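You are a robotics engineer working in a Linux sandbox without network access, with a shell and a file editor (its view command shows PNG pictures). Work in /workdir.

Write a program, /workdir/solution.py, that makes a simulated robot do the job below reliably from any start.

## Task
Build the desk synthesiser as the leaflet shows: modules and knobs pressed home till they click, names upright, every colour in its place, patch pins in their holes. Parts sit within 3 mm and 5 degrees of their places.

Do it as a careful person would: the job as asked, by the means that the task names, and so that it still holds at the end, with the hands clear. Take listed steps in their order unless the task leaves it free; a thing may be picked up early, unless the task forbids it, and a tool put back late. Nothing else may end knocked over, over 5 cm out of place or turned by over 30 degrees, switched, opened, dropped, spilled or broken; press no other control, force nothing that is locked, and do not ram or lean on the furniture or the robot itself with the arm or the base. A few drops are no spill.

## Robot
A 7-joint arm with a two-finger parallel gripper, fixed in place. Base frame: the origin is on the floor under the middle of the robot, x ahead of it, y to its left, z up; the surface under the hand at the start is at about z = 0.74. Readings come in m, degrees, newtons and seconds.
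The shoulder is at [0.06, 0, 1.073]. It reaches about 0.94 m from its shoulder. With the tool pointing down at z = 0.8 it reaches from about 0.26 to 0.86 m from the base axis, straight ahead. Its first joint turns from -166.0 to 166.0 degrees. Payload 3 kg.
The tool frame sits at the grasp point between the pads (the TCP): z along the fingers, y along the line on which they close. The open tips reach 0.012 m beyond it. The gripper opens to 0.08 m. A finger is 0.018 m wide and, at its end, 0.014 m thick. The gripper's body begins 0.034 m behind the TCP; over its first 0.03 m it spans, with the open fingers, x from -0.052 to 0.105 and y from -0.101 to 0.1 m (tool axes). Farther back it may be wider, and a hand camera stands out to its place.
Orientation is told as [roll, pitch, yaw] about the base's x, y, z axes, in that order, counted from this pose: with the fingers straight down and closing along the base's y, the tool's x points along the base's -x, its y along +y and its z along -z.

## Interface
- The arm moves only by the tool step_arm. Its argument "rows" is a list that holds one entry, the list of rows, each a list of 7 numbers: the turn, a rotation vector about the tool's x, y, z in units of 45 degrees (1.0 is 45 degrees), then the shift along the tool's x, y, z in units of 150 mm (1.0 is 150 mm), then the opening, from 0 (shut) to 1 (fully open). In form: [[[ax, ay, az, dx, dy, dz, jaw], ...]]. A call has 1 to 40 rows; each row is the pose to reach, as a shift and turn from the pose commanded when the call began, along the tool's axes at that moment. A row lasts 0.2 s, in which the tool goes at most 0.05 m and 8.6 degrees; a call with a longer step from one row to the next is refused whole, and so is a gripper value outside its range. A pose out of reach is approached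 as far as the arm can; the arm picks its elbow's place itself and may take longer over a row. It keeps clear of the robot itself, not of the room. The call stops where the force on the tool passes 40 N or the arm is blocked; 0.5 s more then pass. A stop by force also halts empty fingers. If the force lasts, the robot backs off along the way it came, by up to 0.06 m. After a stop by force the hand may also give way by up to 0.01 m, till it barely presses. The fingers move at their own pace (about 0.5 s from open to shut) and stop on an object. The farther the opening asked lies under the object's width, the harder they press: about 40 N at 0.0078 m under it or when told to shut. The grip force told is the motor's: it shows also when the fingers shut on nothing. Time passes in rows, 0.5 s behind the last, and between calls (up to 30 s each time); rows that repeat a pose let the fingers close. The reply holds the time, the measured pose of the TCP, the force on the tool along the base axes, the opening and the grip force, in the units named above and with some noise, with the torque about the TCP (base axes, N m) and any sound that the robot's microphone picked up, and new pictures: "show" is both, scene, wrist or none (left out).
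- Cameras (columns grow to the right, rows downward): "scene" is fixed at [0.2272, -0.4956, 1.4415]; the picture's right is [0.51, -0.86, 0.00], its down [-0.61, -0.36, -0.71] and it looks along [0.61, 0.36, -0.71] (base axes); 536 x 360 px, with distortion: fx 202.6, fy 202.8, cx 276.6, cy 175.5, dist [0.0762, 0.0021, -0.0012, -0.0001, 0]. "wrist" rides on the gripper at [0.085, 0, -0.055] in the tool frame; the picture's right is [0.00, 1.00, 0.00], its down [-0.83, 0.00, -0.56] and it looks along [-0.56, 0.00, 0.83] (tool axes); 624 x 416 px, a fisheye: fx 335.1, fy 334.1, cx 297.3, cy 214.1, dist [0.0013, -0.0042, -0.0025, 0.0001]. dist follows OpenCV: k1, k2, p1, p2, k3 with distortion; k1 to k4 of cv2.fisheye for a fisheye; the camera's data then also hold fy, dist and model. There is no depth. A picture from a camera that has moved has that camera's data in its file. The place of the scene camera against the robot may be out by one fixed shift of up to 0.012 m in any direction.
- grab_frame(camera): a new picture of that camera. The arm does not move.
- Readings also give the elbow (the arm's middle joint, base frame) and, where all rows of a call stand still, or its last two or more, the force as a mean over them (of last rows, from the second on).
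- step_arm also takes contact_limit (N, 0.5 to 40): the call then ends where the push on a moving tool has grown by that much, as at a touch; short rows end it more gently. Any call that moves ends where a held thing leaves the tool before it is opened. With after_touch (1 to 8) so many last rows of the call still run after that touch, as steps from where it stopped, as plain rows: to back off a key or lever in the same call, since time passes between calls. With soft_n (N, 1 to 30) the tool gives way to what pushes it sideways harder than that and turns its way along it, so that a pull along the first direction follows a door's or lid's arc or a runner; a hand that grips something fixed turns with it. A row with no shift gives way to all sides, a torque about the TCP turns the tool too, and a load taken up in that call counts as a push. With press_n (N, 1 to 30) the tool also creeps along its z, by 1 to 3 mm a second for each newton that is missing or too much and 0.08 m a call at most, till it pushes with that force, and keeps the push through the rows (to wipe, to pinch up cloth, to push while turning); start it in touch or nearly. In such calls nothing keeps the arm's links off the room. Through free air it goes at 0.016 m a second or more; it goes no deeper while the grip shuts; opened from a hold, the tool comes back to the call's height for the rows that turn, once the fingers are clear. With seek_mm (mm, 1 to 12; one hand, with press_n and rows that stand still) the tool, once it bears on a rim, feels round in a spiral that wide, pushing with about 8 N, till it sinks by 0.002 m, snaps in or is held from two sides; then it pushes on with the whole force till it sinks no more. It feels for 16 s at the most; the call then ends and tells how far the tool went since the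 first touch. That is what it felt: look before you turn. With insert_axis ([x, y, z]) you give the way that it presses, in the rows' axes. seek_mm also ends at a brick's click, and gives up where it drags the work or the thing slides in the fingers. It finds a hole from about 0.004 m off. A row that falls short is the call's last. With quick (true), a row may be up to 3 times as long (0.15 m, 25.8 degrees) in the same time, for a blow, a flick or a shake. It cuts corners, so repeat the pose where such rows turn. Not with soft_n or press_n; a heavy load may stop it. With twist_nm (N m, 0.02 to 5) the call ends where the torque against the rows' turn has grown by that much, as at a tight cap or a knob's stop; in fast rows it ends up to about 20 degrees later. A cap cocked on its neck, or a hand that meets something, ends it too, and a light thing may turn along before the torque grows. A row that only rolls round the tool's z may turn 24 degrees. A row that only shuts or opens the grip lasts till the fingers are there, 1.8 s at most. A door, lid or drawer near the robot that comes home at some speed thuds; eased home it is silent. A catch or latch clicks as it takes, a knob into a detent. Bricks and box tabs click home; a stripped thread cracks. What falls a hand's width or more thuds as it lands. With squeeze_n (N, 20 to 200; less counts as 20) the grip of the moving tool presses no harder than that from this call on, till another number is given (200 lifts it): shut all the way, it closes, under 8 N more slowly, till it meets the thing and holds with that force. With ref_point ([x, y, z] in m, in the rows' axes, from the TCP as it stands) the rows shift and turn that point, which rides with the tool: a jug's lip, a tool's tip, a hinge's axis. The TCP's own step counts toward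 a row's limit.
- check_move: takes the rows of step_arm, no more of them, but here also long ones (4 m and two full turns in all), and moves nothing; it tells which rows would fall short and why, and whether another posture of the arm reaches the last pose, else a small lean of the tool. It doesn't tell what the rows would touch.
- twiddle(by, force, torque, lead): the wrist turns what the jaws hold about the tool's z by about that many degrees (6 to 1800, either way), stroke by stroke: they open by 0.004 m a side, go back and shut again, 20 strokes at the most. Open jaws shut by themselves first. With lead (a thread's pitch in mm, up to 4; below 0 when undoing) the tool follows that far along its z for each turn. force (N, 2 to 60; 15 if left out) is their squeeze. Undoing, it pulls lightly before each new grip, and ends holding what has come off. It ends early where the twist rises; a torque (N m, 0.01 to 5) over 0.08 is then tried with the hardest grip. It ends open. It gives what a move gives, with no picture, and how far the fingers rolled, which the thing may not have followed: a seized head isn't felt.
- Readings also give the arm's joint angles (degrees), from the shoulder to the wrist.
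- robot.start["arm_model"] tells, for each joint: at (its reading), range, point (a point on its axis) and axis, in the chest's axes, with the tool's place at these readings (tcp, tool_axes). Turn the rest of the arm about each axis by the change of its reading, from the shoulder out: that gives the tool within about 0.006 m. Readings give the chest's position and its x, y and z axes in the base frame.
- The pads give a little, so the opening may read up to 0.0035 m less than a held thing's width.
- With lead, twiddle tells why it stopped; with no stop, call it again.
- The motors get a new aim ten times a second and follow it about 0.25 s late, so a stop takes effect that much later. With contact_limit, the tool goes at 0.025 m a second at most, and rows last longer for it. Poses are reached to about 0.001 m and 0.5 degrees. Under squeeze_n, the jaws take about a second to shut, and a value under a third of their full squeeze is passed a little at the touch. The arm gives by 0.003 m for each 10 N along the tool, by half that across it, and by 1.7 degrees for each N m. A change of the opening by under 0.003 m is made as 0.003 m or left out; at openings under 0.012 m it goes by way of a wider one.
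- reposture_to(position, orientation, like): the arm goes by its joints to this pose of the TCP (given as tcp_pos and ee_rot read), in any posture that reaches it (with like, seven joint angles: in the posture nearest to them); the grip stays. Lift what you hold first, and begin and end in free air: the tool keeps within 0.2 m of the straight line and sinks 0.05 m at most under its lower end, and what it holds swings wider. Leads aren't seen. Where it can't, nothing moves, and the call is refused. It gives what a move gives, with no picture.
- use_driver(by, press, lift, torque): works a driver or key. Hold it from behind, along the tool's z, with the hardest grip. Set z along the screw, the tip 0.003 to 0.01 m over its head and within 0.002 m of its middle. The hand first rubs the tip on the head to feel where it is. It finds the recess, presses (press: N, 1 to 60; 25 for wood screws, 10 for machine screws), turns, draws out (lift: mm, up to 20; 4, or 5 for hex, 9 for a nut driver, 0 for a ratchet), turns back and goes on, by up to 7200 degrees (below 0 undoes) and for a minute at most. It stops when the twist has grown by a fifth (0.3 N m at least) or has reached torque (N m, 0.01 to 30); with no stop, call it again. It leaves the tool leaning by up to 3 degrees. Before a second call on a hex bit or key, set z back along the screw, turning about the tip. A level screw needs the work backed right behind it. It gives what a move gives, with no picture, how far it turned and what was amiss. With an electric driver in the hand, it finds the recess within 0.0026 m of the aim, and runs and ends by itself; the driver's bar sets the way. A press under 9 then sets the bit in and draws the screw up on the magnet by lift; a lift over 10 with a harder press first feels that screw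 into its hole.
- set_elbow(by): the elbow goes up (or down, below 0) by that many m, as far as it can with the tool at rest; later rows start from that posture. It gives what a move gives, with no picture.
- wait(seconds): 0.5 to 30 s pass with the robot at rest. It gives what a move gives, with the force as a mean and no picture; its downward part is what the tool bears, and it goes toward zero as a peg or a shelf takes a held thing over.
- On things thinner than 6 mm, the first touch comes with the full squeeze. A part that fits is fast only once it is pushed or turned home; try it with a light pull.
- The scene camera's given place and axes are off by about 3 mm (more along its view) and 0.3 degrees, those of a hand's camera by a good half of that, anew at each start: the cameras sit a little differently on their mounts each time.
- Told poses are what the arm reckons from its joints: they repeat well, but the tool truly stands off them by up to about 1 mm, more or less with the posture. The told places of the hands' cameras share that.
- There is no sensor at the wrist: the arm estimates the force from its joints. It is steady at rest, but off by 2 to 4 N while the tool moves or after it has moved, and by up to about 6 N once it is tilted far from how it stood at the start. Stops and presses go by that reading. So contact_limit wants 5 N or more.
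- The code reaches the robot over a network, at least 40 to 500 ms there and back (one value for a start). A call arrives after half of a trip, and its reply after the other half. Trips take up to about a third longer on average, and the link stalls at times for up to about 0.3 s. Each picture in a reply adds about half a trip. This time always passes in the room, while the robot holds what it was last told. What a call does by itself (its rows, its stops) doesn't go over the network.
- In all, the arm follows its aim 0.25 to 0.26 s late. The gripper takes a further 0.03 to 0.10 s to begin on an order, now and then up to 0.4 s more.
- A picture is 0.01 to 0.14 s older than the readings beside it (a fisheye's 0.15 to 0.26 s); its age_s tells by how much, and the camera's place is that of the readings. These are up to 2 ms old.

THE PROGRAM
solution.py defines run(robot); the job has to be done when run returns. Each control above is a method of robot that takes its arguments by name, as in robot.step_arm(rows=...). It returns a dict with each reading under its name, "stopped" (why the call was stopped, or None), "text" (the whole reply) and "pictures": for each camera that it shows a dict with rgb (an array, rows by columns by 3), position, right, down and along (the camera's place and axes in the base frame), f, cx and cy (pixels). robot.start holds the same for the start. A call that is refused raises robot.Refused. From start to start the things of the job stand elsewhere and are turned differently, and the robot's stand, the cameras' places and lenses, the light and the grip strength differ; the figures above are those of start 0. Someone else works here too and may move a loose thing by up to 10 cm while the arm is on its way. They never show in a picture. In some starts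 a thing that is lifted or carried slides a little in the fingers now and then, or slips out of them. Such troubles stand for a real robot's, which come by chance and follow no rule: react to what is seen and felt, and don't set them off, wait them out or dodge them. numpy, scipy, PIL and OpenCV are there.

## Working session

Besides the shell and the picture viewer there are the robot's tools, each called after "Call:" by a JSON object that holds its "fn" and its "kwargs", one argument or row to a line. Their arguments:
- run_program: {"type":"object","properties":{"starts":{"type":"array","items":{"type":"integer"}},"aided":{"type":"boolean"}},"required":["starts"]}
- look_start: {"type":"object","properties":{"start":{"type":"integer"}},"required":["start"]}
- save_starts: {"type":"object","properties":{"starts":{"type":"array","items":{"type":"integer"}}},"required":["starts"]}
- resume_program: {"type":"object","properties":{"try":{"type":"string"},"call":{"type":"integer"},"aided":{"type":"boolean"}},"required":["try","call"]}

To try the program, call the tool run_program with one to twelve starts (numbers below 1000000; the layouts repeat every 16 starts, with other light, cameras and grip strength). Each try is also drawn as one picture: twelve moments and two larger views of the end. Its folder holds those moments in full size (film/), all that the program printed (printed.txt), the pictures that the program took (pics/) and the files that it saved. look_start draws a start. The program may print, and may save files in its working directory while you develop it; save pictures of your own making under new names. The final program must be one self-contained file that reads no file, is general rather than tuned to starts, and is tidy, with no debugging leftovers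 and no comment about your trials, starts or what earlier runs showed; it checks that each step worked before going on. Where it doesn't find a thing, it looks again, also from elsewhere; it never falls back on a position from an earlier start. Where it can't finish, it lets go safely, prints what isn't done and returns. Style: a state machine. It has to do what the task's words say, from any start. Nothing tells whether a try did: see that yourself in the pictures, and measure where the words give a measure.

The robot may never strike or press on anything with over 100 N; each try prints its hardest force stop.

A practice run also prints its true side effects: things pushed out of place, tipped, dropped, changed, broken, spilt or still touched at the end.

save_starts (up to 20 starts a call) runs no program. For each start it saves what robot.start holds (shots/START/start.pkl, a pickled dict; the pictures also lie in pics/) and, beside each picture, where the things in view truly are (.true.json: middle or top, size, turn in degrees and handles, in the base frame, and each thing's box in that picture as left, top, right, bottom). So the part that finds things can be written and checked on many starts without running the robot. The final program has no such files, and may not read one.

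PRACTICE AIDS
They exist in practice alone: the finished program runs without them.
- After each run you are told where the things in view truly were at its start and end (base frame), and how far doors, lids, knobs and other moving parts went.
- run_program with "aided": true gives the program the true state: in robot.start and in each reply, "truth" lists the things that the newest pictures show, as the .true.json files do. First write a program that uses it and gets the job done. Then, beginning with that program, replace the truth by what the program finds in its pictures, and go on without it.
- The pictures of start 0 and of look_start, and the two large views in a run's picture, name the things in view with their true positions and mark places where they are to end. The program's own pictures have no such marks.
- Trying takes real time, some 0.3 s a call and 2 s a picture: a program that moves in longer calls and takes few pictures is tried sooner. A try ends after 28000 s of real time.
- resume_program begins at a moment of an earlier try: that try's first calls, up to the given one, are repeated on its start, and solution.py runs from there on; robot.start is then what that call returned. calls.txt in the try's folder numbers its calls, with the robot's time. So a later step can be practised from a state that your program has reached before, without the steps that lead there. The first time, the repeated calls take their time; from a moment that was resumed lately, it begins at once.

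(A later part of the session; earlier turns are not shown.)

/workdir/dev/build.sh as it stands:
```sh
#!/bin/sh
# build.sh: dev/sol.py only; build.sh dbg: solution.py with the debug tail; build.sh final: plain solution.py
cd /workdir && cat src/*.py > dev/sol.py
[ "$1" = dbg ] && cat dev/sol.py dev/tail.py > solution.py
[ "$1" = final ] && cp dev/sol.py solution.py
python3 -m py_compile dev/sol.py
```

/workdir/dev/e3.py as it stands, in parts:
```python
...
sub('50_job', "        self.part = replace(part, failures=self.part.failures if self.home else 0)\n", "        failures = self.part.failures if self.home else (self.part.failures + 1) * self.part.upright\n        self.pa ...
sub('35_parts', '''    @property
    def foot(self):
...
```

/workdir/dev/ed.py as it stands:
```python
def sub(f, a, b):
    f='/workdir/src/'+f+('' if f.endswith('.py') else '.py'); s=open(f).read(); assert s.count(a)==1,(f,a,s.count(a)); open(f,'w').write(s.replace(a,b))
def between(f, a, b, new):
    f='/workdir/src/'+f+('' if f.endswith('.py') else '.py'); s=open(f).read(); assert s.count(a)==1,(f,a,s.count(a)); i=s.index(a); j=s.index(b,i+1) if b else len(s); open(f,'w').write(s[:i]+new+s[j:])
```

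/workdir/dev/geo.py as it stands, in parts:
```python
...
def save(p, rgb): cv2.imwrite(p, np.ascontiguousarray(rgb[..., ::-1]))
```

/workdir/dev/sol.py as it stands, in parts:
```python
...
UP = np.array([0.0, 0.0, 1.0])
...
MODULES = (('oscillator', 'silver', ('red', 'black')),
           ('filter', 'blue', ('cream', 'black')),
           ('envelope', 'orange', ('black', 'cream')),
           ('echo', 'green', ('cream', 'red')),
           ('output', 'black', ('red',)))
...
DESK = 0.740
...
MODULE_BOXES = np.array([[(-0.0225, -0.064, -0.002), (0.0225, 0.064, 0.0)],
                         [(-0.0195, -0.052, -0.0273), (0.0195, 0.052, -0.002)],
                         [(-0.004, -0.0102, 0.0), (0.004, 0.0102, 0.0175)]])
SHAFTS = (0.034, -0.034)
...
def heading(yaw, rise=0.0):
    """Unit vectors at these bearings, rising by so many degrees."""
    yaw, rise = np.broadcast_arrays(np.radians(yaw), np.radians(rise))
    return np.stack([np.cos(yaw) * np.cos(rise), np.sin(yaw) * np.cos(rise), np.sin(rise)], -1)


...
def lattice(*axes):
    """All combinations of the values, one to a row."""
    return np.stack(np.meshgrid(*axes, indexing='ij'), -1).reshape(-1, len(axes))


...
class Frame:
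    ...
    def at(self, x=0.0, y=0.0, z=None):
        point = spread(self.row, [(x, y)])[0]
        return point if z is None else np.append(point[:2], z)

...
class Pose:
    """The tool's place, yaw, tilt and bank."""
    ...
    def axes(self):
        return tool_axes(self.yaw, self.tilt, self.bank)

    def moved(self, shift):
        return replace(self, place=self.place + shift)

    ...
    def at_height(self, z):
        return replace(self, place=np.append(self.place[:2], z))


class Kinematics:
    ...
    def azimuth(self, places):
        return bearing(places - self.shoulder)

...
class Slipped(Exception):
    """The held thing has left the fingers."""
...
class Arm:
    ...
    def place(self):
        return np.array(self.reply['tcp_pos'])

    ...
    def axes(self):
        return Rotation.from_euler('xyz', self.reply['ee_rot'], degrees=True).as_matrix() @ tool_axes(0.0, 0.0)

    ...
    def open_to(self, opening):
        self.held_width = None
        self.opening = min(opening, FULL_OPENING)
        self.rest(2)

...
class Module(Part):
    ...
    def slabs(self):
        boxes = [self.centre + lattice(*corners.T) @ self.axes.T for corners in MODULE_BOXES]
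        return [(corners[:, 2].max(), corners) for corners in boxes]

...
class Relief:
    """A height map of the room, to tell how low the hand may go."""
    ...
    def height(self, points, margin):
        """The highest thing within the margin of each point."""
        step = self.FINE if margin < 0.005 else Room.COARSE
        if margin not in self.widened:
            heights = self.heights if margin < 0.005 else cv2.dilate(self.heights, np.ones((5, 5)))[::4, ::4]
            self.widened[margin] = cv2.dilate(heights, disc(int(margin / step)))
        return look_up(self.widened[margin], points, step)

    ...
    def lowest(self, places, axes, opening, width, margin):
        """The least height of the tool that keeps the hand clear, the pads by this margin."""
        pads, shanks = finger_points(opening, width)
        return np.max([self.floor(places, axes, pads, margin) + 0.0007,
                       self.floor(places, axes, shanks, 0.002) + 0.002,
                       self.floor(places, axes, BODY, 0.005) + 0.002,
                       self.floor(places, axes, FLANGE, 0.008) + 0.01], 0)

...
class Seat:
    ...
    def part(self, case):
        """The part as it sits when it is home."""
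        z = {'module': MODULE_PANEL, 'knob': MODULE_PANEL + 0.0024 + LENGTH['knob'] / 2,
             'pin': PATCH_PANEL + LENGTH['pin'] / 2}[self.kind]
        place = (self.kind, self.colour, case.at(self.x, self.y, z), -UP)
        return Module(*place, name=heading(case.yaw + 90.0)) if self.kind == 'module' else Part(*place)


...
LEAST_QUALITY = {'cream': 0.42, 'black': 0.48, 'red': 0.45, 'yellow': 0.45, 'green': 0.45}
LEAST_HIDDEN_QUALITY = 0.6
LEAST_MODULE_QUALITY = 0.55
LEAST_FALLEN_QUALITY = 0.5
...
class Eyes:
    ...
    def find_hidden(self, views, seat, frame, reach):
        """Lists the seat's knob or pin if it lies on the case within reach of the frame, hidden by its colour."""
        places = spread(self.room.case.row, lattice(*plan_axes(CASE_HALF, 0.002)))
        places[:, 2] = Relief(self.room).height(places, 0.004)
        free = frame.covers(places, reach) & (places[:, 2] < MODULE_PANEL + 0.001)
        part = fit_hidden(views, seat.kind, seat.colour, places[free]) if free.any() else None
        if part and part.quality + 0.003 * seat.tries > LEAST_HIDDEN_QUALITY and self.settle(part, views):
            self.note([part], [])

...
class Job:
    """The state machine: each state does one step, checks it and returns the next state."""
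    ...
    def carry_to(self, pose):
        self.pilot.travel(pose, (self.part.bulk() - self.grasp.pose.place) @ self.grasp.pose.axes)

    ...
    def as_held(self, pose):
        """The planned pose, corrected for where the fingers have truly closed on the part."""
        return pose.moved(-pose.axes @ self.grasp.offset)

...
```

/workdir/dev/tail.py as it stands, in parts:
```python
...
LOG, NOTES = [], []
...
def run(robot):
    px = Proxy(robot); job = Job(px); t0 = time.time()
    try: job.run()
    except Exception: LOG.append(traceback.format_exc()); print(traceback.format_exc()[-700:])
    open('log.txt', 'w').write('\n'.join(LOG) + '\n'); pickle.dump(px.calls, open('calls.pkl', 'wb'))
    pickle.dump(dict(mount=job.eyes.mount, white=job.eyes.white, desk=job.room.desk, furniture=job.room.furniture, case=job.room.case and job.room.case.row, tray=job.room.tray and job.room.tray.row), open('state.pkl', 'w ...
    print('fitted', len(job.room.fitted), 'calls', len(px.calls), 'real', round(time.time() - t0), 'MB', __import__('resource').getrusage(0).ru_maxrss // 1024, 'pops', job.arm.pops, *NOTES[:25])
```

View /workdir/v/a.png

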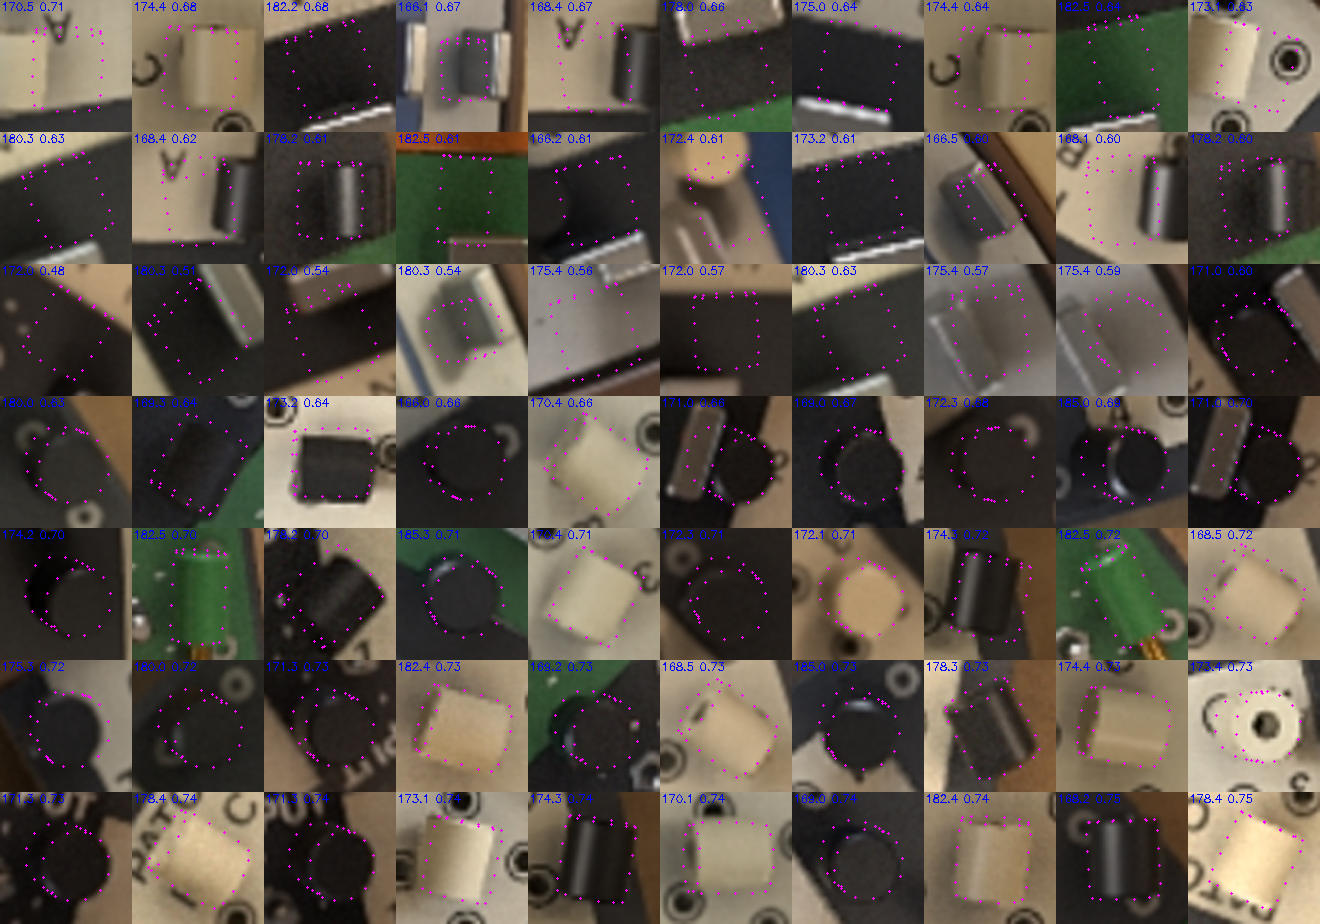

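```bash
cd /workdir && grep -n "SHAFTS" src/*.py; sed -n 30,215p src/45_plan.py
```

```text
src/10_base.py:45:SHAFTS = (0.034, -0.034)
src/50_job.py:15:             for place, colour, y in zip(('upper', 'lower'), colours, SHAFTS)]

@dataclass
class Grasp:
    """A tool pose on a part; once it is held, offset tells how far off that pose the fingers closed."""
    pose: Pose
    opening: float
    width: float
    part: Part
    value: float
    offset: np.ndarray = None

    @cached_property
    def centre(self):
        """The part's centre in the tool's frame."""
        return (self.part.centre - self.pose.place) @ self.pose.axes

    @cached_property
    def axis(self):
        """The part's axis in the tool's frame."""
        return self.part.axis @ self.pose.axes

    @property
    def lean(self):
        """The tilt of the tool at which the part's axis points straight down."""
        return -math.degrees(math.atan2(self.axis[0], self.axis[2]))


def hold(part, places, axes, endwise):
    """How well the pads would cover the part, from 0 to 1, for each tool pose."""
    if part.kind == 'module':
        stations = -np.linspace(0.002, TAB_HEIGHT, 14)
    else:
        stations = np.arange(0.0005 - LENGTH[part.kind] / 2, LENGTH[part.kind] / 2, 0.001)
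    x, _, z = np.moveaxis((part.centre + np.outer(stations, part.axis) - places[:, None]) @ axes, -1, 0)
    depth = np.minimum(0.009 - np.abs(x), np.minimum(0.012 - z, z + 0.008))
    if endwise and part.kind != 'module':
        return 0.6 * ramp(depth.min(1), 0.0005, 0.005)
    return np.minimum(1.0, np.clip(depth, 0, 0.004).sum(1) / 0.048) * (0.6 if endwise else 1.0)


def tab_grips(module):
    """The ways to close on a module's tab, across it or end to end."""
    ways = []
    for turn, endwise in ((0, False), (180, False), (90, True), (270, True)):
        closing = module.axes @ heading(turn)
        yaw, square, bank = tool_angles(np.column_stack([np.cross(closing, module.axis), closing, module.axis]))
        least, most = (-88, 88) if endwise else (-32, 50)
        leans = np.append(TILTS - square, 0.0)
        leans = leans[(leans >= least) & (leans <= most) & (np.abs(square + leans) < 55)]
        if abs(bank) < 40 and module.slant < 97:
            ways.append((lattice(yaw, square + leans, bank), 2 * TAB_HALF[int(endwise)],
                         module.centre - 0.003 * module.axis, endwise))
    return ways


def grips(part, skew):
    """The ways to close on a part: the tool's angles, the width, where the tips end, whether end to end."""
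    if part.kind == 'module':
        return tab_grips(part)
    base = np.append(part.centre[:2], part.foot + (0.004 if part.standing else 0.0007))
    if part.standing:
        return [(lattice(np.arange(0, 360, 15), TILTS, 0.0), 2 * RADIUS[part.kind], base, False)]
    tip = TIP_LENGTH if part.kind == 'pin' else 0.0
    angles = lattice(part.frame.yaw + skew + np.array([0.0, 180.0]), TILTS, 0.0)
    return [(angles, 2 * RADIUS[part.kind], base, False),
            (angles + (90, 0, 0), LENGTH[part.kind] + tip, base + tip / 2 * part.axis * (1, 1, 0), True)]


class Planner:
    """Chooses how to take a part and where to bring it, for one state of the room."""

    def __init__(self, kinematics, room, without=None):
        self.kinematics, self.room = kinematics, room
        self.relief = Relief(room, without)

    def comfort(self, places, axes):
        """From 0 to 1 with the arm's ease in these poses, less for doubts; -inf where it can't."""
        joints, spare = self.kinematics.posture(places, axes)
        headroom = self.relief.headroom(self.kinematics.links(joints))
        doubt = self.relief.doubt(places, axes)
        ease = ramp(spare, 0, 20) - np.sqrt(ramp(doubt, 0, 0.3)) - ramp(headroom, 0.03, 0.005)
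        return np.where((spare > SPARE_DEGREES) & (headroom > 0.005), ease, -np.inf)

    def grasps(self, part, skew=0.0, step=0.0016):
        """The workable grasps of a part; closing jaws square it by the skew."""
        found, module = [], part.kind == 'module'
        upright, normal = module or part.standing, -part.axis if module else UP
        for angles, width, base, endwise in grips(part, skew):
            squaring = Rotation.from_euler('z', 0.0 if endwise else skew, degrees=True)
            squared = replace(part, axis=squaring.apply(part.axis))
            shifts = np.arange(-0.016, 0.0161, step)
            angles = np.repeat(angles, len(shifts), 0)
            axes = tool_axes(*angles.T)
            x, _, z = (normal @ axes).T
            places = (base + np.resize(shifts, len(axes))[:, None] * np.cross(axes[:, :, 1], normal)
                      + np.outer(0.009 * np.abs(x) - 0.012 * z, normal))
            ideal = hold(squared, places, axes, endwise).reshape(-1, len(shifts))
            keep = (ideal > np.maximum(LEAST_HOLD, 0.85 * upright * ideal.max(1, keepdims=True))).ravel()
            comfort = np.full(len(keep), -np.inf)
            if keep.any():
                comfort[keep] = self.comfort(places[keep], axes[keep])
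            angles, axes, places, comfort = (a[np.isfinite(comfort)] for a in (angles, axes, places, comfort))
            up = heading(angles[:, 0] + 90.0, angles[:, 2] + 90.0)
            lean = np.degrees(np.arccos(np.clip(-axes[:, :, 2] @ normal, -1, 1)))
            for play, bonus in ((0.007 if module and endwise else 0.010, 0.15), (0.005, 0.0)) if len(axes) else ():
                opening = width + play + (0.0 if endwise else 0.00035 * abs(skew))
                lows = [self.relief.lowest(places, axes, opening, width, margin) for margin in (0.001, 0.003)]
                tight, roomy = (places + np.maximum(low - places[:, 2], 0)[:, None] * up / up[:, 2:] for low in lows)
                firm, safe = (hold(squared, raised, axes, endwise) for raised in (tight, roomy))
                off_centre = np.linalg.norm(np.cross(part.centre - tight, axes[:, :, 2]), axis=1)
                value = (np.sqrt(firm) + np.sqrt(safe) + bonus + 0.5 * comfort - np.abs(angles[:, 1:]) @ (0.003, 0.01)
                         - upright * (10 * off_centre + 0.01 * lean) - 0.02 * abs(skew))
                found += [Grasp(Pose(tight[i], *angles[i]), opening, width, squared, value[i])
                          for i in np.flatnonzero(firm > LEAST_HOLD)]
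        return found

    def skewed_grasps(self, part):
        """Further grasps of a hemmed-in part, some of them square to the tray or the case."""
        squares = [(frame.yaw - part.frame.yaw + 45.0) % 90.0 - 45.0 for frame in (self.room.tray, self.room.case)]
        return [grasp for skew in (-24.0, -12.0, 12.0, 24.0, *squares) if abs(skew) <= 24.0
                for grasp in self.grasps(part, skew, step=0.0008)]

    def fitting(self, grasp, home, slant=0.0):
        """The best tool pose that has the held part at its home, at this slant, and its worth, -inf for none."""
        tilt = grasp.lean - math.copysign(slant, grasp.lean)
        if abs(grasp.axis[1]) > 0.2 or not TILT_RANGE[0] <= tilt <= TILT_RANGE[1]:
            return None, -np.inf
        yaws = self.room.case.yaw + np.arange(0.0, 360.0, 15.0)
        if home.kind == 'module':
            name = tool_axes(0.0, grasp.lean) @ (grasp.part.name @ grasp.pose.axes)
            yaws = np.array([home.frame.yaw - bearing(name)])
        axes = tool_axes(yaws, tilt)
        places = home.centre - axes @ grasp.centre
        tight, roomy = (places[:, 2] - self.relief.lowest(places, axes, grasp.width + play, grasp.width, margin)
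                        for play, margin in ((0.005, 0.002), (0.008, 0.004)))
        allowed = PIN_SHORTFALL if home.kind == 'pin' else 0.0
        places[:, 2] -= np.clip(tight, -allowed, 0.0)
        worth = 0.5 * self.comfort(places, axes) + 0.5 * ramp(roomy, -0.006, 0.002)
        worth = np.where(tight >= -allowed, worth - 0.0002 * np.abs(wrap(yaws - grasp.pose.yaw)), -np.inf)
        best = worth.argmax()
        return Pose(places[best], yaws[best], tilt), worth[best]

    def direct(self, grasps, home):
        """The best grasp with which the part can go straight home, and the tool's pose there."""
        best, best_value, worths = (None, None), -np.inf, {}
        for grasp in grasps:
            hang = (round(grasp.pose.yaw) if home.kind == 'module' else 0, round(grasp.lean),
                    *np.round(grasp.centre / 0.001))
            if grasp.value + worths.get(hang, 1.0) > best_value:
                pose, worths[hang] = self.fitting(grasp, home)
                if grasp.value + worths[hang] > best_value:
                    best, best_value = (grasp, pose), grasp.value + worths[hang]
        return best

    def touching(self, point, yaw):
        """The easiest tool pose near this yaw that has the shut fingertips on the point."""
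        turns, tilts = lattice(np.arange(-180.0, 180.0, 30.0), (0.0, -16.0, 16.0)).T
        axes = tool_axes(yaw + turns, tilts)
        places = point - lowest_edges(axes)
        best = (self.comfort(places, axes) - 0.02 * np.abs(tilts) - 0.001 * np.abs(turns)).argmax()
        return Pose(places[best], yaw + turns[best], tilts[best])

    def spots(self):
        """Free level places on the tray and on the desk beside it, the roomiest first."""
        room = self.room
        flat = lattice(np.arange(-0.06, 0.25, 0.02), np.arange(-0.12, 0.03, 0.02))
        flat[:, 0] *= np.sign(room.tray.local(room.case.at())[0])
        points = spread(room.tray.row, flat)
        points[:, 2] = [room.ground_under(point) for point in points]
        free = self.relief.height(points, 0.028) < points[:, 2] + 0.001
        points = points[free & room.on_desk(points, -0.048) & (points[:, 2] < RIM)]
        space = sum(self.relief.height(points, margin) < points[:, 2] + 0.004 for margin in (0.04, 0.06, 0.075))
        reach = np.abs(self.kinematics.radius(points) - 0.55)
        return points[np.argsort(-space - 1.5 * (points[:, 2] > DESK) + 10 * reach)]

    def berthing(self, grasp):
        """Like resting, for a module: in a free place where one has lain before, level enough to fall flat."""
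        overhang = 0.75 * MODULE_HALF[int(grasp.width < 2 * TAB_HALF[1])]
        options = []
        for berth in self.room.berths:
            if self.relief.height(berth.bulk(), 0.004).max() < berth.foot + 0.002:
                for way, slant in itertools.product((1, -1), (0.0, 10.0, 20.0, 30.0, 40.0)):
                    lying = replace(berth, colour=grasp.part.colour, name=way * berth.name)
                    on_edge = replace(lying, centre=lying.centre + overhang * math.sin(math.radians(slant)) * UP)
                    pose, worth = self.fitting(grasp, on_edge, slant)
                    if np.isfinite(worth):
```

```bash
cd /workdir/dev && python3 - <<'E'
from ed import *
sub('48_hand', '''        places[:, 2] = Relief(self.room).height(places, 0.004)
''', '''        places[:, 2] = Relief(self.room).height(places[:, None] + 0.003 * heading(np.arange(0, 360, 45)), 0.004).max(1)
''')
sub('48_hand', "LEAST_HIDDEN_QUALITY = 0.6\n", "LEAST_HIDDEN_QUALITY = 0.65\n")
sub('48_hand', "0.003 * seat.tries", "0.004 * seat.tries")
sub('10_base', '''SHAFTS = (0.034, -0.034)
''', '''SHAFTS = (0.034, -0.034)
SHAFT_BOX = np.array([(-0.0015, -0.0015, 0.0), (0.0015, 0.0015, 0.013)])
''')
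sub('35_parts', '''        boxes = [self.centre + lattice(*corners.T) @ self.axes.T for corners in MODULE_BOXES]
''', '''        knobs = next(len(knobs) for _, colour, knobs in MODULES if colour == self.colour)
        shafts = [SHAFT_BOX + (0.0, y, 0.0) for y in SHAFTS[:knobs]]
        boxes = [self.centre + lattice(*corners.T) @ self.axes.T for corners in (*MODULE_BOXES, *shafts)]
''')
E
cd .. && sh dev/build.sh && cd dev && sed -i "s/    N = sorted.*/    N = sorted([r for r in res if r['n']], key=lambda r: -r['n'].quality)[:20]/" k7.py && time timeout 570 python3 k7.py; grep -n "Module(\|'module'," ../src/*.py | cut -c1-170
cat > kslip_tail.py <<'E'


# ---- knob slip harness: lets go of chosen parts over the case, then the program has to recover ----
_insert = Job.insert; _done = set(); _rng = []
@functools.wraps(_insert)
def _dropping(self):
    arm, room, seat = self.arm, self.room, self.seat
    if not _rng: _rng.append(np.random.default_rng(int(abs(arm.robot.start['pictures']['wrist']['rgb'].sum()))))
    rng = _rng[0]
    if seat.name in _done or seat.kind == 'module' or seat.colour not in ('cream', 'black', 'green') or seat.name == 'green pin in A4': return _insert(self)
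    _done.add(seat.name)
    if rng.random() < .25: return _insert(self)
    xy = {'cream': (rng.uniform(.075, .155), rng.uniform(-.045, .045)), 'black': (rng.uniform(.022, .064), rng.uniform(-.05, .05)), 'green': (rng.uniform(-.015, .005), rng.choice([-1, 1]) * .052)}[seat.colour]
    g = self.grasp.pose; target = room.case.at(*xy, DESK + .075)
    if not self.part.standing:
        pose = Pose(target, g.yaw + self.kinematics.azimuth(target) - self.kinematics.azimuth(g.place), g.tilt)
        pose = pose.at_height(max(Relief(room).lowest(pose.place[None], pose.axes[None], .034, .012, .02)[0] + .008, DESK + .068))
    else:
        goal = self.as_held(self.goal); pose = goal.moved((target - self.home.centre) * (1, 1, 0) + .03 * UP)
    self.carry_to(pose)
    arm.open_to(self.grasp.width + .014); NOTES.append(f'DROP-{seat.colour}@{len(arm.robot.calls)}'); LOG.append(f'  DROP {seat.colour} {np.round(xy, 3)}')
    raise Slipped()
Job.insert = _dropping
E
cd .. && cat dev/sol.py dev/tail.py dev/kslip_tail.py | sed 's/NOTES\[:25\]/NOTES[:60]/' > solution.py && python3 -m py_compile solution.py
```

```text
cream standing 72 / 72 q [0.71 0.73 0.77 0.82 0.85 0.87 0.88 0.89] median 0.98 d [0.0016 0.0025]
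    bad []
cream lying 43 / 45 q [0.57 0.66 0.71 0.72 0.73 0.73 0.73 0.74] median 0.8 d [0.002  0.0033]
    bad [('175.4', 1, 0.59, np.float64(0.003)), ('175.4', 2, 0.58, np.float64(0.013))]
  neg [0.68 0.67 0.61 0.6  0.59 0.57 0.57 0.57 0.56 0.56 0.56 0.56 0.56 0.56]
black standing 72 / 78 q [0.59 0.63 0.66 0.66 0.67 0.68 0.69 0.7 ] median 0.8 d [0.0015 0.0026]
    bad [('172.0', 0, 0.48, np.float64(0.047)), ('172.0', 1, 0.57, np.float64(0.073)), ('172.0', 2, 0.54, np.float64(0.069)), ('180.3', 0, 0.45, np.float64(0.02)), ('180.3', 1, 0.49, np.float64(0.019)), ('180.3', 2, 0.63, np.float64(0.03))]
black lying 39 / 39 q [0.64 0.64 0.71 0.72 0.73 0.74 0.75 0.75] median 0.8 d [0.002  0.0035]
    bad []
  neg [0.67 0.66 0.64 0.63 0.61 0.61 0.59 0.58 0.57 0.57 0.57 0.57 0.57 0.56]
green lying 6 / 6 q [0.7  0.72 0.75 0.77 0.84 0.86] median 0.76 d [0.001  0.0024]
    bad []
  neg [0.64 0.61 0.52 0.51 0.51 0.45]
time [0.3648 0.9625]
../src/35_parts.py:80:class Module(Part):
../src/35_parts.py:254:    module = Module('module', colour, row[:3], -axes[:, 2], quality, abs(lead) > 0.3,
../src/45_plan.py:28:        return Module(*place, name=heading(case.yaw + 90.0)) if self.kind == 'module' else Part(*place)
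../src/50_job.py:12:    modules = [Seat(f'{name} module', 'module', colour, x, 0.0) for (name, colour, _), x in zip(MODULES, BAYS)]
../src/50_job.py:228:        module, lying = part.kind == 'module', not part.standing
real	1m57.054s
user	3m48.812s
sys	0m1.966s
```

```bash
cd /workdir; ls; ls dev | head -100; wc -l src/*.py solution.py; cat dev/build.sh; cat dev/kslip_tail.py
```

```text
__pycache__
dev
pics
runs
shots
solution.py
src
src_018
src_022
src_025
src_026
src_029
src_031
src_036
src_037
start0
v
__pycache__
a.py
build.sh
cal.pkl
cc005.pkl
data.py
dev_chart.py
dr.py
drop_tail.py
ds.py
e1.py
e2.py
e3.py
e4.py
ed.py
el_tail.py
final_037.py
fs.py
fs2.py
fs3.py
fs4.py
geo.py
gt6.pkl
ins.py
k1.py
k2.pkl
k2.py
k3.pkl
k3.py
k4.py
k5.pkl
k5.py
k6.py
k7.pkl
k7.py
kcache.py
kd.py
kdrop2_tail.py
kdrop_tail.py
keep018.py
kin.py
kslip_tail.py
lg.sh
lib0.py
m1.py
m2.py
m6.py
m7.py
mis_tail.py
mkres.py
mont.py
parts.pkl
rp.py
sc152.py
sol.py
stops.sh
t1.py
t2.py
t3.py
t4.py
t5.py
t6.py
t_bias.py
t_bore.py
t_cal.py
t_cal2.py
t_case.py
t_chart.py
t_chart2.py
t_chart3.py
t_cmd.py
t_col.py
t_edge.py
t_f.py
t_f2.py
t_f3.py
t_f4.py
t_f5.py
t_ins.py
t_joint.py
t_kind.py
t_kind2.py
t_link.py
t_m10.py
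t_m11.py
t_m6a.py
t_m6b.py
t_m6c.py
t_m7.py
t_m8.py
t_m9.py
t_mod.py
t_or.py
t_p1.py
t_p64.py
t_p64b.py
t_p64c.py
t_parts.py
t_pin.py
t_plan.py
   149 src/10_base.py
   242 src/20_arm.py
   328 src/30_view.py
   478 src/35_parts.py
   308 src/40_room.py
   312 src/45_plan.py
   288 src/48_hand.py
   412 src/50_job.py
  2600 solution.py
  5117 total
#!/bin/sh
# build.sh: dev/sol.py only; build.sh dbg: solution.py with the debug tail; build.sh final: plain solution.py
cd /workdir && cat src/*.py > dev/sol.py
[ "$1" = dbg ] && cat dev/sol.py dev/tail.py > solution.py
[ "$1" = final ] && cp dev/sol.py solution.py
python3 -m py_compile dev/sol.py


# ---- knob slip harness: lets go of chosen parts over the case, then the program has to recover ----
_insert = Job.insert; _done = set(); _rng = []
@functools.wraps(_insert)
def _dropping(self):
    arm, room, seat = self.arm, self.room, self.seat
    if not _rng: _rng.append(np.random.default_rng(int(abs(arm.robot.start['pictures']['wrist']['rgb'].sum()))))
    rng = _rng[0]
    if seat.name in _done or seat.kind == 'module' or seat.colour not in ('cream', 'black', 'green') or seat.name == 'green pin in A4': return _insert(self)
    _done.add(seat.name)
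    if rng.random() < .25: return _insert(self)
    xy = {'cream': (rng.uniform(.075, .155), rng.uniform(-.045, .045)), 'black': (rng.uniform(.022, .064), rng.uniform(-.05, .05)), 'green': (rng.uniform(-.015, .005), rng.choice([-1, 1]) * .052)}[seat.colour]
    g = self.grasp.pose; target = room.case.at(*xy, DESK + .075)
    if not self.part.standing:
        pose = Pose(target, g.yaw + self.kinematics.azimuth(target) - self.kinematics.azimuth(g.place), g.tilt)
        pose = pose.at_height(max(Relief(room).lowest(pose.place[None], pose.axes[None], .034, .012, .02)[0] + .008, DESK + .068))
    else:
        goal = self.as_held(self.goal); pose = goal.moved((target - self.home.centre) * (1, 1, 0) + .03 * UP)
    self.carry_to(pose)
    arm.open_to(self.grasp.width + .014); NOTES.append(f'DROP-{seat.colour}@{len(arm.robot.calls)}'); LOG.append(f'  DROP {seat.colour} {np.round(xy, 3)}')
    raise Slipped()
Job.insert = _dropping
```

Call:
{"fn": "run_program", "kwargs": {
  "starts": [180,166,169,171,174,178]
}}

```text
start 180: the program ran to its end; ended at 1727 s after 662 calls; force stops 0; side effects: none; picture: runs/040_start180/film.png
truly, at the start (base frame, m): synthesiser case middle [0.494, 0.369, 0.762], turned -44.0 degrees; patch pin middle [0.718, 0.28, 0.752], turned 135.0 degrees; patch pin middle [0.788, 0.076, 0.746], turned -144.0 degrees; patch pin middle [0.73, 0.173, 0.752], turned 57.0 degrees; patch pin middle [0.707, 0.445, 0.746], turned 37.0 degrees; patch pin middle [0.848, 0.213, 0.752], turned 37.0 degrees; patch pin middle [0.733, 0.327, 0.756], turned -146.0 degrees; oscillator module middle [0.315, 0.661, 0.769], turned -45.0 degrees; filter module middle [0.262, 0.502, 0.769], turned -45.0 degrees; envelope module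 middle [0.262, 0.714, 0.769], turned -45.0 degrees; echo module middle [0.161, 0.571, 0.769], turned 14.0 degrees; output module middle [0.368, 0.608, 0.769], turned -45.0 degrees; round knob middle [0.646, 0.204, 0.754], turned -10.0 degrees; round knob middle [0.668, 0.124, 0.754], turned 45.0 degrees; round knob middle [0.672, 0.068, 0.754], turned 88.0 degrees; round knob middle [0.504, 0.182, 0.748], turned 170.0 degrees
truly, at the end (base frame, m): synthesiser case middle [0.494, 0.368, 0.762], turned -44.0 degrees; patch pin middle [0.588, 0.277, 0.783], turned -118.0 degrees; patch pin middle [0.573, 0.324, 0.783], turned -148.0 degrees; patch pin middle [0.558, 0.276, 0.783], turned 166.0 degrees; patch pin middle [0.575, 0.23, 0.783], turned -121.0 degrees; patch pin middle [0.62, 0.278, 0.783], turned -119.0 degrees; patch pin middle [0.527, 0.276, 0.783], turned -105.0 degrees; oscillator module middle [0.392, 0.467, 0.777], turned -44.0 degrees; filter module middle [0.425, 0.435, 0.777], turned -44.0 degrees; envelope module middle [0.458, 0.403, 0.777], turned -44.0 degrees; echo module middle [0.491, 0.371, 0.777], turned -44.0 degrees; output module middle [0.524, 0.339, 0.777], turned -44.0 degrees; round knob middle [0.548, 0.364, 0.793], turned -13.0 degrees; round knob middle [0.481, 0.428, 0.793], turned -6.0 degrees; round knob middle [0.435, 0.378, 0.793], turned 90.0 degrees; round knob middle [0.401, 0.411, 0.793], turned 168.0 degrees
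truly, parts that move: kitchen scale tare button slides from 0 (shut) to 2 (open) mm: -0 at the start, -0 to -0 on the way, -0 at the end; heated propagator warmth selector turns from 0 (shut) to 150 (open) degrees: 0 at the start, 0 to 0 on the way, 0 at the end
fitted 20 calls 663 real 2394 MB 454 pops 0 DROP-black@124 after_slip@124 DROP-cream@150 after_slip@150 DROP-black@176 after_slip@176 search_again@193 search_again@213 search_again@237 gone@257 search_again@257 gone@270 search_again@270 search_again@292 DROP-cream@322 after_slip@322 search_again@342 DROP-cream@356 after_slip@356 DROP-green@501 after_slip@501 search_again@556 search_again@588 gone@606 missed@615 missed@622 DROP-black@641 after_slip@641

start 166: the program ran to its end; ended at 1132 s after 506 calls; force stops 1, the hardest at 40 N; side effects: none; picture: runs/040_start166/film.png
truly, at the start (base frame, m): synthesiser case middle [0.443, 0.308, 0.762], turned -46.0 degrees; patch pin middle [0.722, 0.238, 0.746], turned -109.0 degrees; patch pin middle [0.785, 0.06, 0.746], turned -3.0 degrees; patch pin middle [0.719, 0.04, 0.746], turned 166.0 degrees; patch pin middle [0.673, 0.239, 0.754], turned 70.0 degrees; patch pin middle [0.799, 0.19, 0.746], turned 10.0 degrees; patch pin middle [0.625, 0.3, 0.746], turned -161.0 degrees; oscillator module middle [0.264, 0.606, 0.769], turned -45.0 degrees; filter module middle [0.21, 0.447, 0.769], turned -45.0 degrees; envelope module middle [0.211, 0.659, 0.769], turned -45.0 degrees; echo module middle [0.118, 0.541, 0.77], turned -100.0 degrees; output module middle [0.317, 0.553, 0.769], turned -45.0 degrees; round knob middle [0.616, 0.1, 0.754], turned -168.0 degrees; round knob middle [0.598, 0.053, 0.754], turned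 45.0 degrees; round knob middle [0.527, -0.016, 0.748], turned 57.0 degrees; round knob middle [0.447, 0.096, 0.748], turned -146.0 degrees
truly, at the end (base frame, m): synthesiser case middle [0.442, 0.307, 0.762], turned -45.0 degrees; patch pin middle [0.519, 0.26, 0.783], turned -134.0 degrees; patch pin middle [0.535, 0.214, 0.783], turned 150.0 degrees; patch pin middle [0.519, 0.167, 0.783], turned 150.0 degrees; patch pin middle [0.504, 0.214, 0.783], turned 75.0 degrees; patch pin middle [0.566, 0.213, 0.783], turned -88.0 degrees; patch pin middle [0.473, 0.214, 0.783], turned 86.0 degrees; oscillator module middle [0.342, 0.408, 0.777], turned -45.0 degrees; filter module middle [0.374, 0.375, 0.777], turned -45.0 degrees; envelope module middle [0.407, 0.342, 0.777], turned -45.0 degrees; echo module middle [0.439, 0.31, 0.777], turned -45.0 degrees; output module middle [0.472, 0.277, 0.777], turned -46.0 degrees; round knob middle [0.366, 0.432, 0.793], turned -163.0 degrees; round knob middle [0.318, 0.384, 0.793], turned 72.0 degrees; round knob middle [0.383, 0.318, 0.793], turned 68.0 degrees; round knob middle [0.35, 0.351, 0.793], turned -141.0 degrees
fitted 20 calls 507 real 1620 MB 456 pops 0 DROP-black@135 after_slip@135 DROP-cream@163 after_slip@163 DROP-black@188 after_slip@188 DROP-black@216 after_slip@216 DROP-cream@250 after_slip@250 gone@258 search_again@258 search_again@273 DROP-cream@287 after_slip@287 missed@424

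start 169: the program ran to its end; ended at 1075 s after 442 calls; force stops 2, the hardest at 40 N; side effects: none; picture: runs/040_start169/film.png
truly, at the start (base frame, m): synthesiser case middle [0.685, -0.069, 0.762], turned 8.0 degrees; patch pin middle [0.836, -0.379, 0.746], turned -9.0 degrees; patch pin middle [0.725, -0.385, 0.764], turned -90.0 degrees; patch pin middle [0.665, -0.454, 0.746], turned -87.0 degrees; patch pin middle [0.86, -0.269, 0.746], turned -92.0 degrees; patch pin middle [0.655, -0.318, 0.752], turned -172.0 degrees; patch pin middle [0.8, -0.332, 0.752], turned -6.0 degrees; oscillator module middle [0.74, 0.295, 0.769], turned -90.0 degrees; filter module middle [0.653, 0.094, 0.763], turned 124.0 degrees; envelope module middle [0.74, 0.37, 0.769], turned -90.0 degrees; echo module middle [0.585, 0.346, 0.769], turned -88.0 degrees; output module middle [0.74, 0.22, 0.769], turned -90.0 degrees; round knob middle [0.61, -0.204, 0.748], turned 7.0 degrees; round knob middle [0.627, -0.355, 0.754], turned -171.0 degrees; round knob middle [0.56, -0.385, 0.754], turned 0.0 degrees; round knob middle [0.535, -0.203, 0.748], turned -7.0 degrees
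truly, at the end (base frame, m): synthesiser case middle [0.685, -0.069, 0.762], turned 8.0 degrees; patch pin middle [0.816, -0.052, 0.783], turned -67.0 degrees; patch pin middle [0.769, -0.036, 0.783], turned -82.0 degrees; patch pin middle [0.844, -0.093, 0.783], turned 113.0 degrees; patch pin middle [0.796, -0.076, 0.783], turned -170.0 degrees; patch pin middle [0.835, -0.027, 0.783], turned -11.0 degrees; patch pin middle [0.778, -0.101, 0.783], turned 143.0 degrees; oscillator module middle [0.544, -0.088, 0.777], turned 8.0 degrees; filter module middle [0.589, -0.082, 0.777], turned 7.0 degrees; envelope module middle [0.635, -0.076, 0.777], turned 8.0 degrees; echo module middle [0.681, -0.07, 0.777], turned 8.0 degrees; output module middle [0.726, -0.064, 0.777], turned 7.0 degrees; round knob middle [0.685, -0.103, 0.793], turned 13.0 degrees; round knob middle [0.548, -0.122, 0.793], turned 159.0 degrees; round knob middle [0.64, -0.109, 0.793], turned -74.0 degrees; round knob middle [0.631, -0.042, 0.793], turned -63.0 degrees
fitted 20 calls 443 real 1446 MB 456 pops 0 DROP-cream@153 after_slip@153 DROP-black@179 after_slip@179 missed@208 gone@210 DROP-cream@233 after_slip@233 DROP-cream@258 after_slip@258 after_slip@328 unwind@397

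start 171: the program ran to its end; ended at 1428 s after 565 calls; force stops 3, the hardest at 40 N; side effects: none; picture: runs/040_start171/film.png
truly, at the start (base frame, m): synthesiser case middle [0.576, 0.377, 0.762], turned 52.0 degrees; patch pin middle [0.761, 0.342, 0.746], turned -163.0 degrees; patch pin middle [0.857, 0.116, 0.752], turned -136.0 degrees; patch pin middle [0.836, 0.144, 0.752], turned 49.0 degrees; patch pin middle [0.772, 0.222, 0.746], turned 142.0 degrees; patch pin middle [0.809, 0.076, 0.752], turned -60.0 degrees; patch pin middle [0.779, 0.288, 0.746], turned -112.0 degrees; oscillator module middle [0.448, 0.641, 0.769], turned -35.0 degrees; filter module middle [0.422, 0.475, 0.769], turned -35.0 degrees; envelope module middle [0.386, 0.684, 0.769], turned -35.0 degrees; echo module middle [0.332, 0.543, 0.769], turned -122.0 degrees; output module middle [0.509, 0.598, 0.769], turned -35.0 degrees; round knob middle [0.698, 0.199, 0.748], turned 35.0 degrees; round knob middle [0.774, 0.088, 0.754], turned 45.0 degrees; round knob middle [0.772, -0.011, 0.754], turned -35.0 degrees; round knob middle [0.812, 0.175, 0.754], turned 145.0 degrees
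truly, at the end (base frame, m): synthesiser case middle [0.576, 0.376, 0.762], turned 52.0 degrees; patch pin middle [0.658, 0.48, 0.783], turned 171.0 degrees; patch pin middle [0.613, 0.459, 0.783], turned -157.0 degrees; patch pin middle [0.662, 0.448, 0.783], turned 111.0 degrees; patch pin middle [0.706, 0.469, 0.783], turned 98.0 degrees; patch pin middle [0.665, 0.418, 0.783], turned -128.0 degrees; patch pin middle [0.654, 0.51, 0.783], turned 97.0 degrees; oscillator module middle [0.488, 0.265, 0.777], turned 52.0 degrees; filter module middle [0.517, 0.301, 0.777], turned 52.0 degrees; envelope module middle [0.545, 0.337, 0.777], turned 52.0 degrees; echo module middle [0.574, 0.373, 0.777], turned 51.0 degrees; output module middle [0.602, 0.409, 0.777], turned 52.0 degrees; round knob middle [0.575, 0.43, 0.793], turned 69.0 degrees; round knob middle [0.518, 0.358, 0.793], turned -146.0 degrees; round knob middle [0.547, 0.394, 0.793], turned 26.0 degrees; round knob middle [0.543, 0.28, 0.793], turned -171.0 degrees
fitted 20 calls 566 real 2068 MB 454 pops 2 missed@99 gone@101 search_again@101 DROP-black@140 after_slip@140 unwind@172 back_off@175 DROP-black@207 after_slip@207 search_again@211 missed@235 missed@241 gone@244 missed@252 search_again@269 DROP-black@305 after_slip@305 search_again@309 gone@332 DROP-cream@340 after_slip@340 DROP-cream@368 after_slip@368 after_slip@412 nudge@436

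start 174: the program ran to its end; ended at 1260 s after 503 calls; force stops 1, the hardest at 40 N; side effects: none; picture: runs/040_start174/film.png
truly, at the start (base frame, m): synthesiser case middle [0.531, 0.344, 0.762], turned -132.0 degrees; patch pin middle [0.8, 0.3, 0.746], turned 130.0 degrees; patch pin middle [0.885, 0.03, 0.746], turned -59.0 degrees; patch pin middle [0.721, 0.267, 0.746], turned 178.0 degrees; patch pin middle [0.805, -0.028, 0.746], turned 150.0 degrees; patch pin middle [0.832, 0.277, 0.746], turned -99.0 degrees; oscillator module middle [0.409, 0.609, 0.769], turned -35.0 degrees; filter module middle [0.383, 0.443, 0.769], turned -35.0 degrees; envelope module middle [0.348, 0.652, 0.769], turned -35.0 degrees; echo module middle [0.31, 0.495, 0.769], turned -50.0 degrees; output module middle [0.47, 0.565, 0.769], turned -35.0 degrees; round knob middle [0.674, 0.121, 0.748], turned -153.0 degrees; round knob middle [0.739, 0.053, 0.754], turned 45.0 degrees; round knob middle [0.724, -0.036, 0.754], turned 144.0 degrees; round knob middle [0.601, 0.085, 0.748], turned 11.0 degrees; round knob middle [0.742, 0.007, 0.754], turned -140.0 degrees
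truly, at the end (base frame, m): synthesiser case middle [0.531, 0.344, 0.762], turned -132.0 degrees; patch pin middle [0.488, 0.264, 0.783], turned -163.0 degrees; patch pin middle [0.442, 0.246, 0.783], turned -162.0 degrees; patch pin middle [0.441, 0.277, 0.783], turned 154.0 degrees; patch pin middle [0.395, 0.259, 0.783], turned -129.0 degrees; patch pin middle [0.443, 0.215, 0.783], turned 3.0 degrees; patch pin middle [0.439, 0.308, 0.783], turned 169.0 degrees; oscillator module middle [0.627, 0.449, 0.777], turned -132.0 degrees; filter module middle [0.596, 0.415, 0.777], turned -132.0 degrees; envelope module middle [0.565, 0.381, 0.777], turned -132.0 degrees; echo module middle [0.534, 0.347, 0.777], turned -132.0 degrees; output module middle [0.503, 0.313, 0.777], turned -132.0 degrees; round knob middle [0.528, 0.29, 0.793], turned -149.0 degrees; round knob middle [0.59, 0.358, 0.793], turned 58.0 degrees; round knob middle [0.559, 0.324, 0.793], turned 177.0 degrees; round knob middle [0.571, 0.438, 0.793], turned 59.0 degrees
fitted 20 calls 504 real 1744 MB 454 pops 0 missed@138 gone@140 DROP-black@148 after_slip@148 DROP-cream@173 after_slip@173 DROP-black@201 after_slip@201 search_again@221 DROP-cream@260 after_slip@260 unwind@425 DROP-green@434 after_slip@434 gone@440 search_again@464 gone@474 search_again@474

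start 178: the program ran to its end; ended at 1212 s after 503 calls; force stops 0; side effects: none; picture: runs/040_start178/film.png
truly, at the start (base frame, m): synthesiser case middle [0.44, 0.305, 0.762], turned -122.0 degrees; patch pin middle [0.745, 0.259, 0.746], turned 27.0 degrees; patch pin middle [0.805, 0.057, 0.746], turned 130.0 degrees; patch pin middle [0.761, -0.039, 0.746], turned 85.0 degrees; patch pin middle [0.761, 0.196, 0.746], turned -73.0 degrees; patch pin middle [0.817, 0.1, 0.753], turned 67.0 degrees; patch pin middle [0.695, 0.194, 0.755], turned 150.0 degrees; oscillator module middle [0.301, 0.565, 0.769], turned -48.0 degrees; filter module middle [0.241, 0.408, 0.769], turned -48.0 degrees; envelope module middle [0.25, 0.62, 0.769], turned -48.0 degrees; echo module middle [0.177, 0.49, 0.769], turned -167.0 degrees; output module middle [0.351, 0.509, 0.769], turned -48.0 degrees; round knob middle [0.556, 0.041, 0.754], turned -174.0 degrees; round knob middle [0.587, -0.075, 0.748], turned -27.0 degrees; round knob middle [0.644, -0.073, 0.754], turned 97.0 degrees; round knob middle [0.66, 0.111, 0.754], turned 165.0 degrees
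truly, at the end (base frame, m): synthesiser case middle [0.439, 0.303, 0.762], turned -123.0 degrees; patch pin middle [0.41, 0.218, 0.783], turned -180.0 degrees; patch pin middle [0.369, 0.192, 0.783], turned -116.0 degrees; patch pin middle [0.362, 0.222, 0.783], turned 167.0 degrees; patch pin middle [0.319, 0.198, 0.783], turned -166.0 degrees; patch pin middle [0.374, 0.161, 0.783], turned -166.0 degrees; patch pin middle [0.355, 0.252, 0.783], turned 89.0 degrees; oscillator module middle [0.516, 0.423, 0.777], turned -123.0 degrees; filter module middle [0.491, 0.384, 0.777], turned -122.0 degrees; envelope module middle [0.466, 0.345, 0.777], turned -122.0 degrees; echo module middle [0.441, 0.306, 0.777], turned -123.0 degrees; output module middle [0.417, 0.268, 0.777], turned -122.0 degrees; round knob middle [0.445, 0.249, 0.793], turned -167.0 degrees; round knob middle [0.495, 0.327, 0.793], turned 17.0 degrees; round knob middle [0.437, 0.363, 0.793], turned 111.0 degrees; round knob middle [0.487, 0.441, 0.793], turned 131.0 degrees
fitted 20 calls 504 real 1795 MB 458 pops 0 DROP-cream@190 after_slip@190 DROP-cream@218 after_slip@218 give_up_part@287 after_slip@296 unwind@361 DROP-green@407 after_slip@407 noentry@457 unwind@469 noentry@481
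```

```bash
cd /workdir; cat > dev/endm.py <<'EOF'
import sys, glob, os
from PIL import Image, ImageDraw
tag = sys.argv[1]
dirs = sorted(glob.glob(f'/workdir/runs/{tag}_start*'))
ims = []
for d in dirs:
    p = sorted(glob.glob(d + '/pics/*_wrist.png'), key=lambda s: int(os.path.basename(s).split('_')[0]))[-1]
    im = Image.open(p).convert('RGB'); ImageDraw.Draw(im).text((5, 5), os.path.basename(d), fill=(255, 0, 0)); ims.append(im)
for k in range(0, len(ims), 6):
    sub = ims[k:k + 6]; W, H = sub[0].size
    m = Image.new('RGB', (W * 3, H * ((len(sub) + 2) // 3)))
    for i, im in enumerate(sub): m.paste(im, (W * (i % 3), H * (i // 3)))
    m.save(f'/workdir/v/end_{tag}_{k // 6}.png'); print(f'/workdir/v/end_{tag}_{k // 6}.png')
EOF
python3 dev/endm.py 040
```

```text
/workdir/v/end_040_0.png
```

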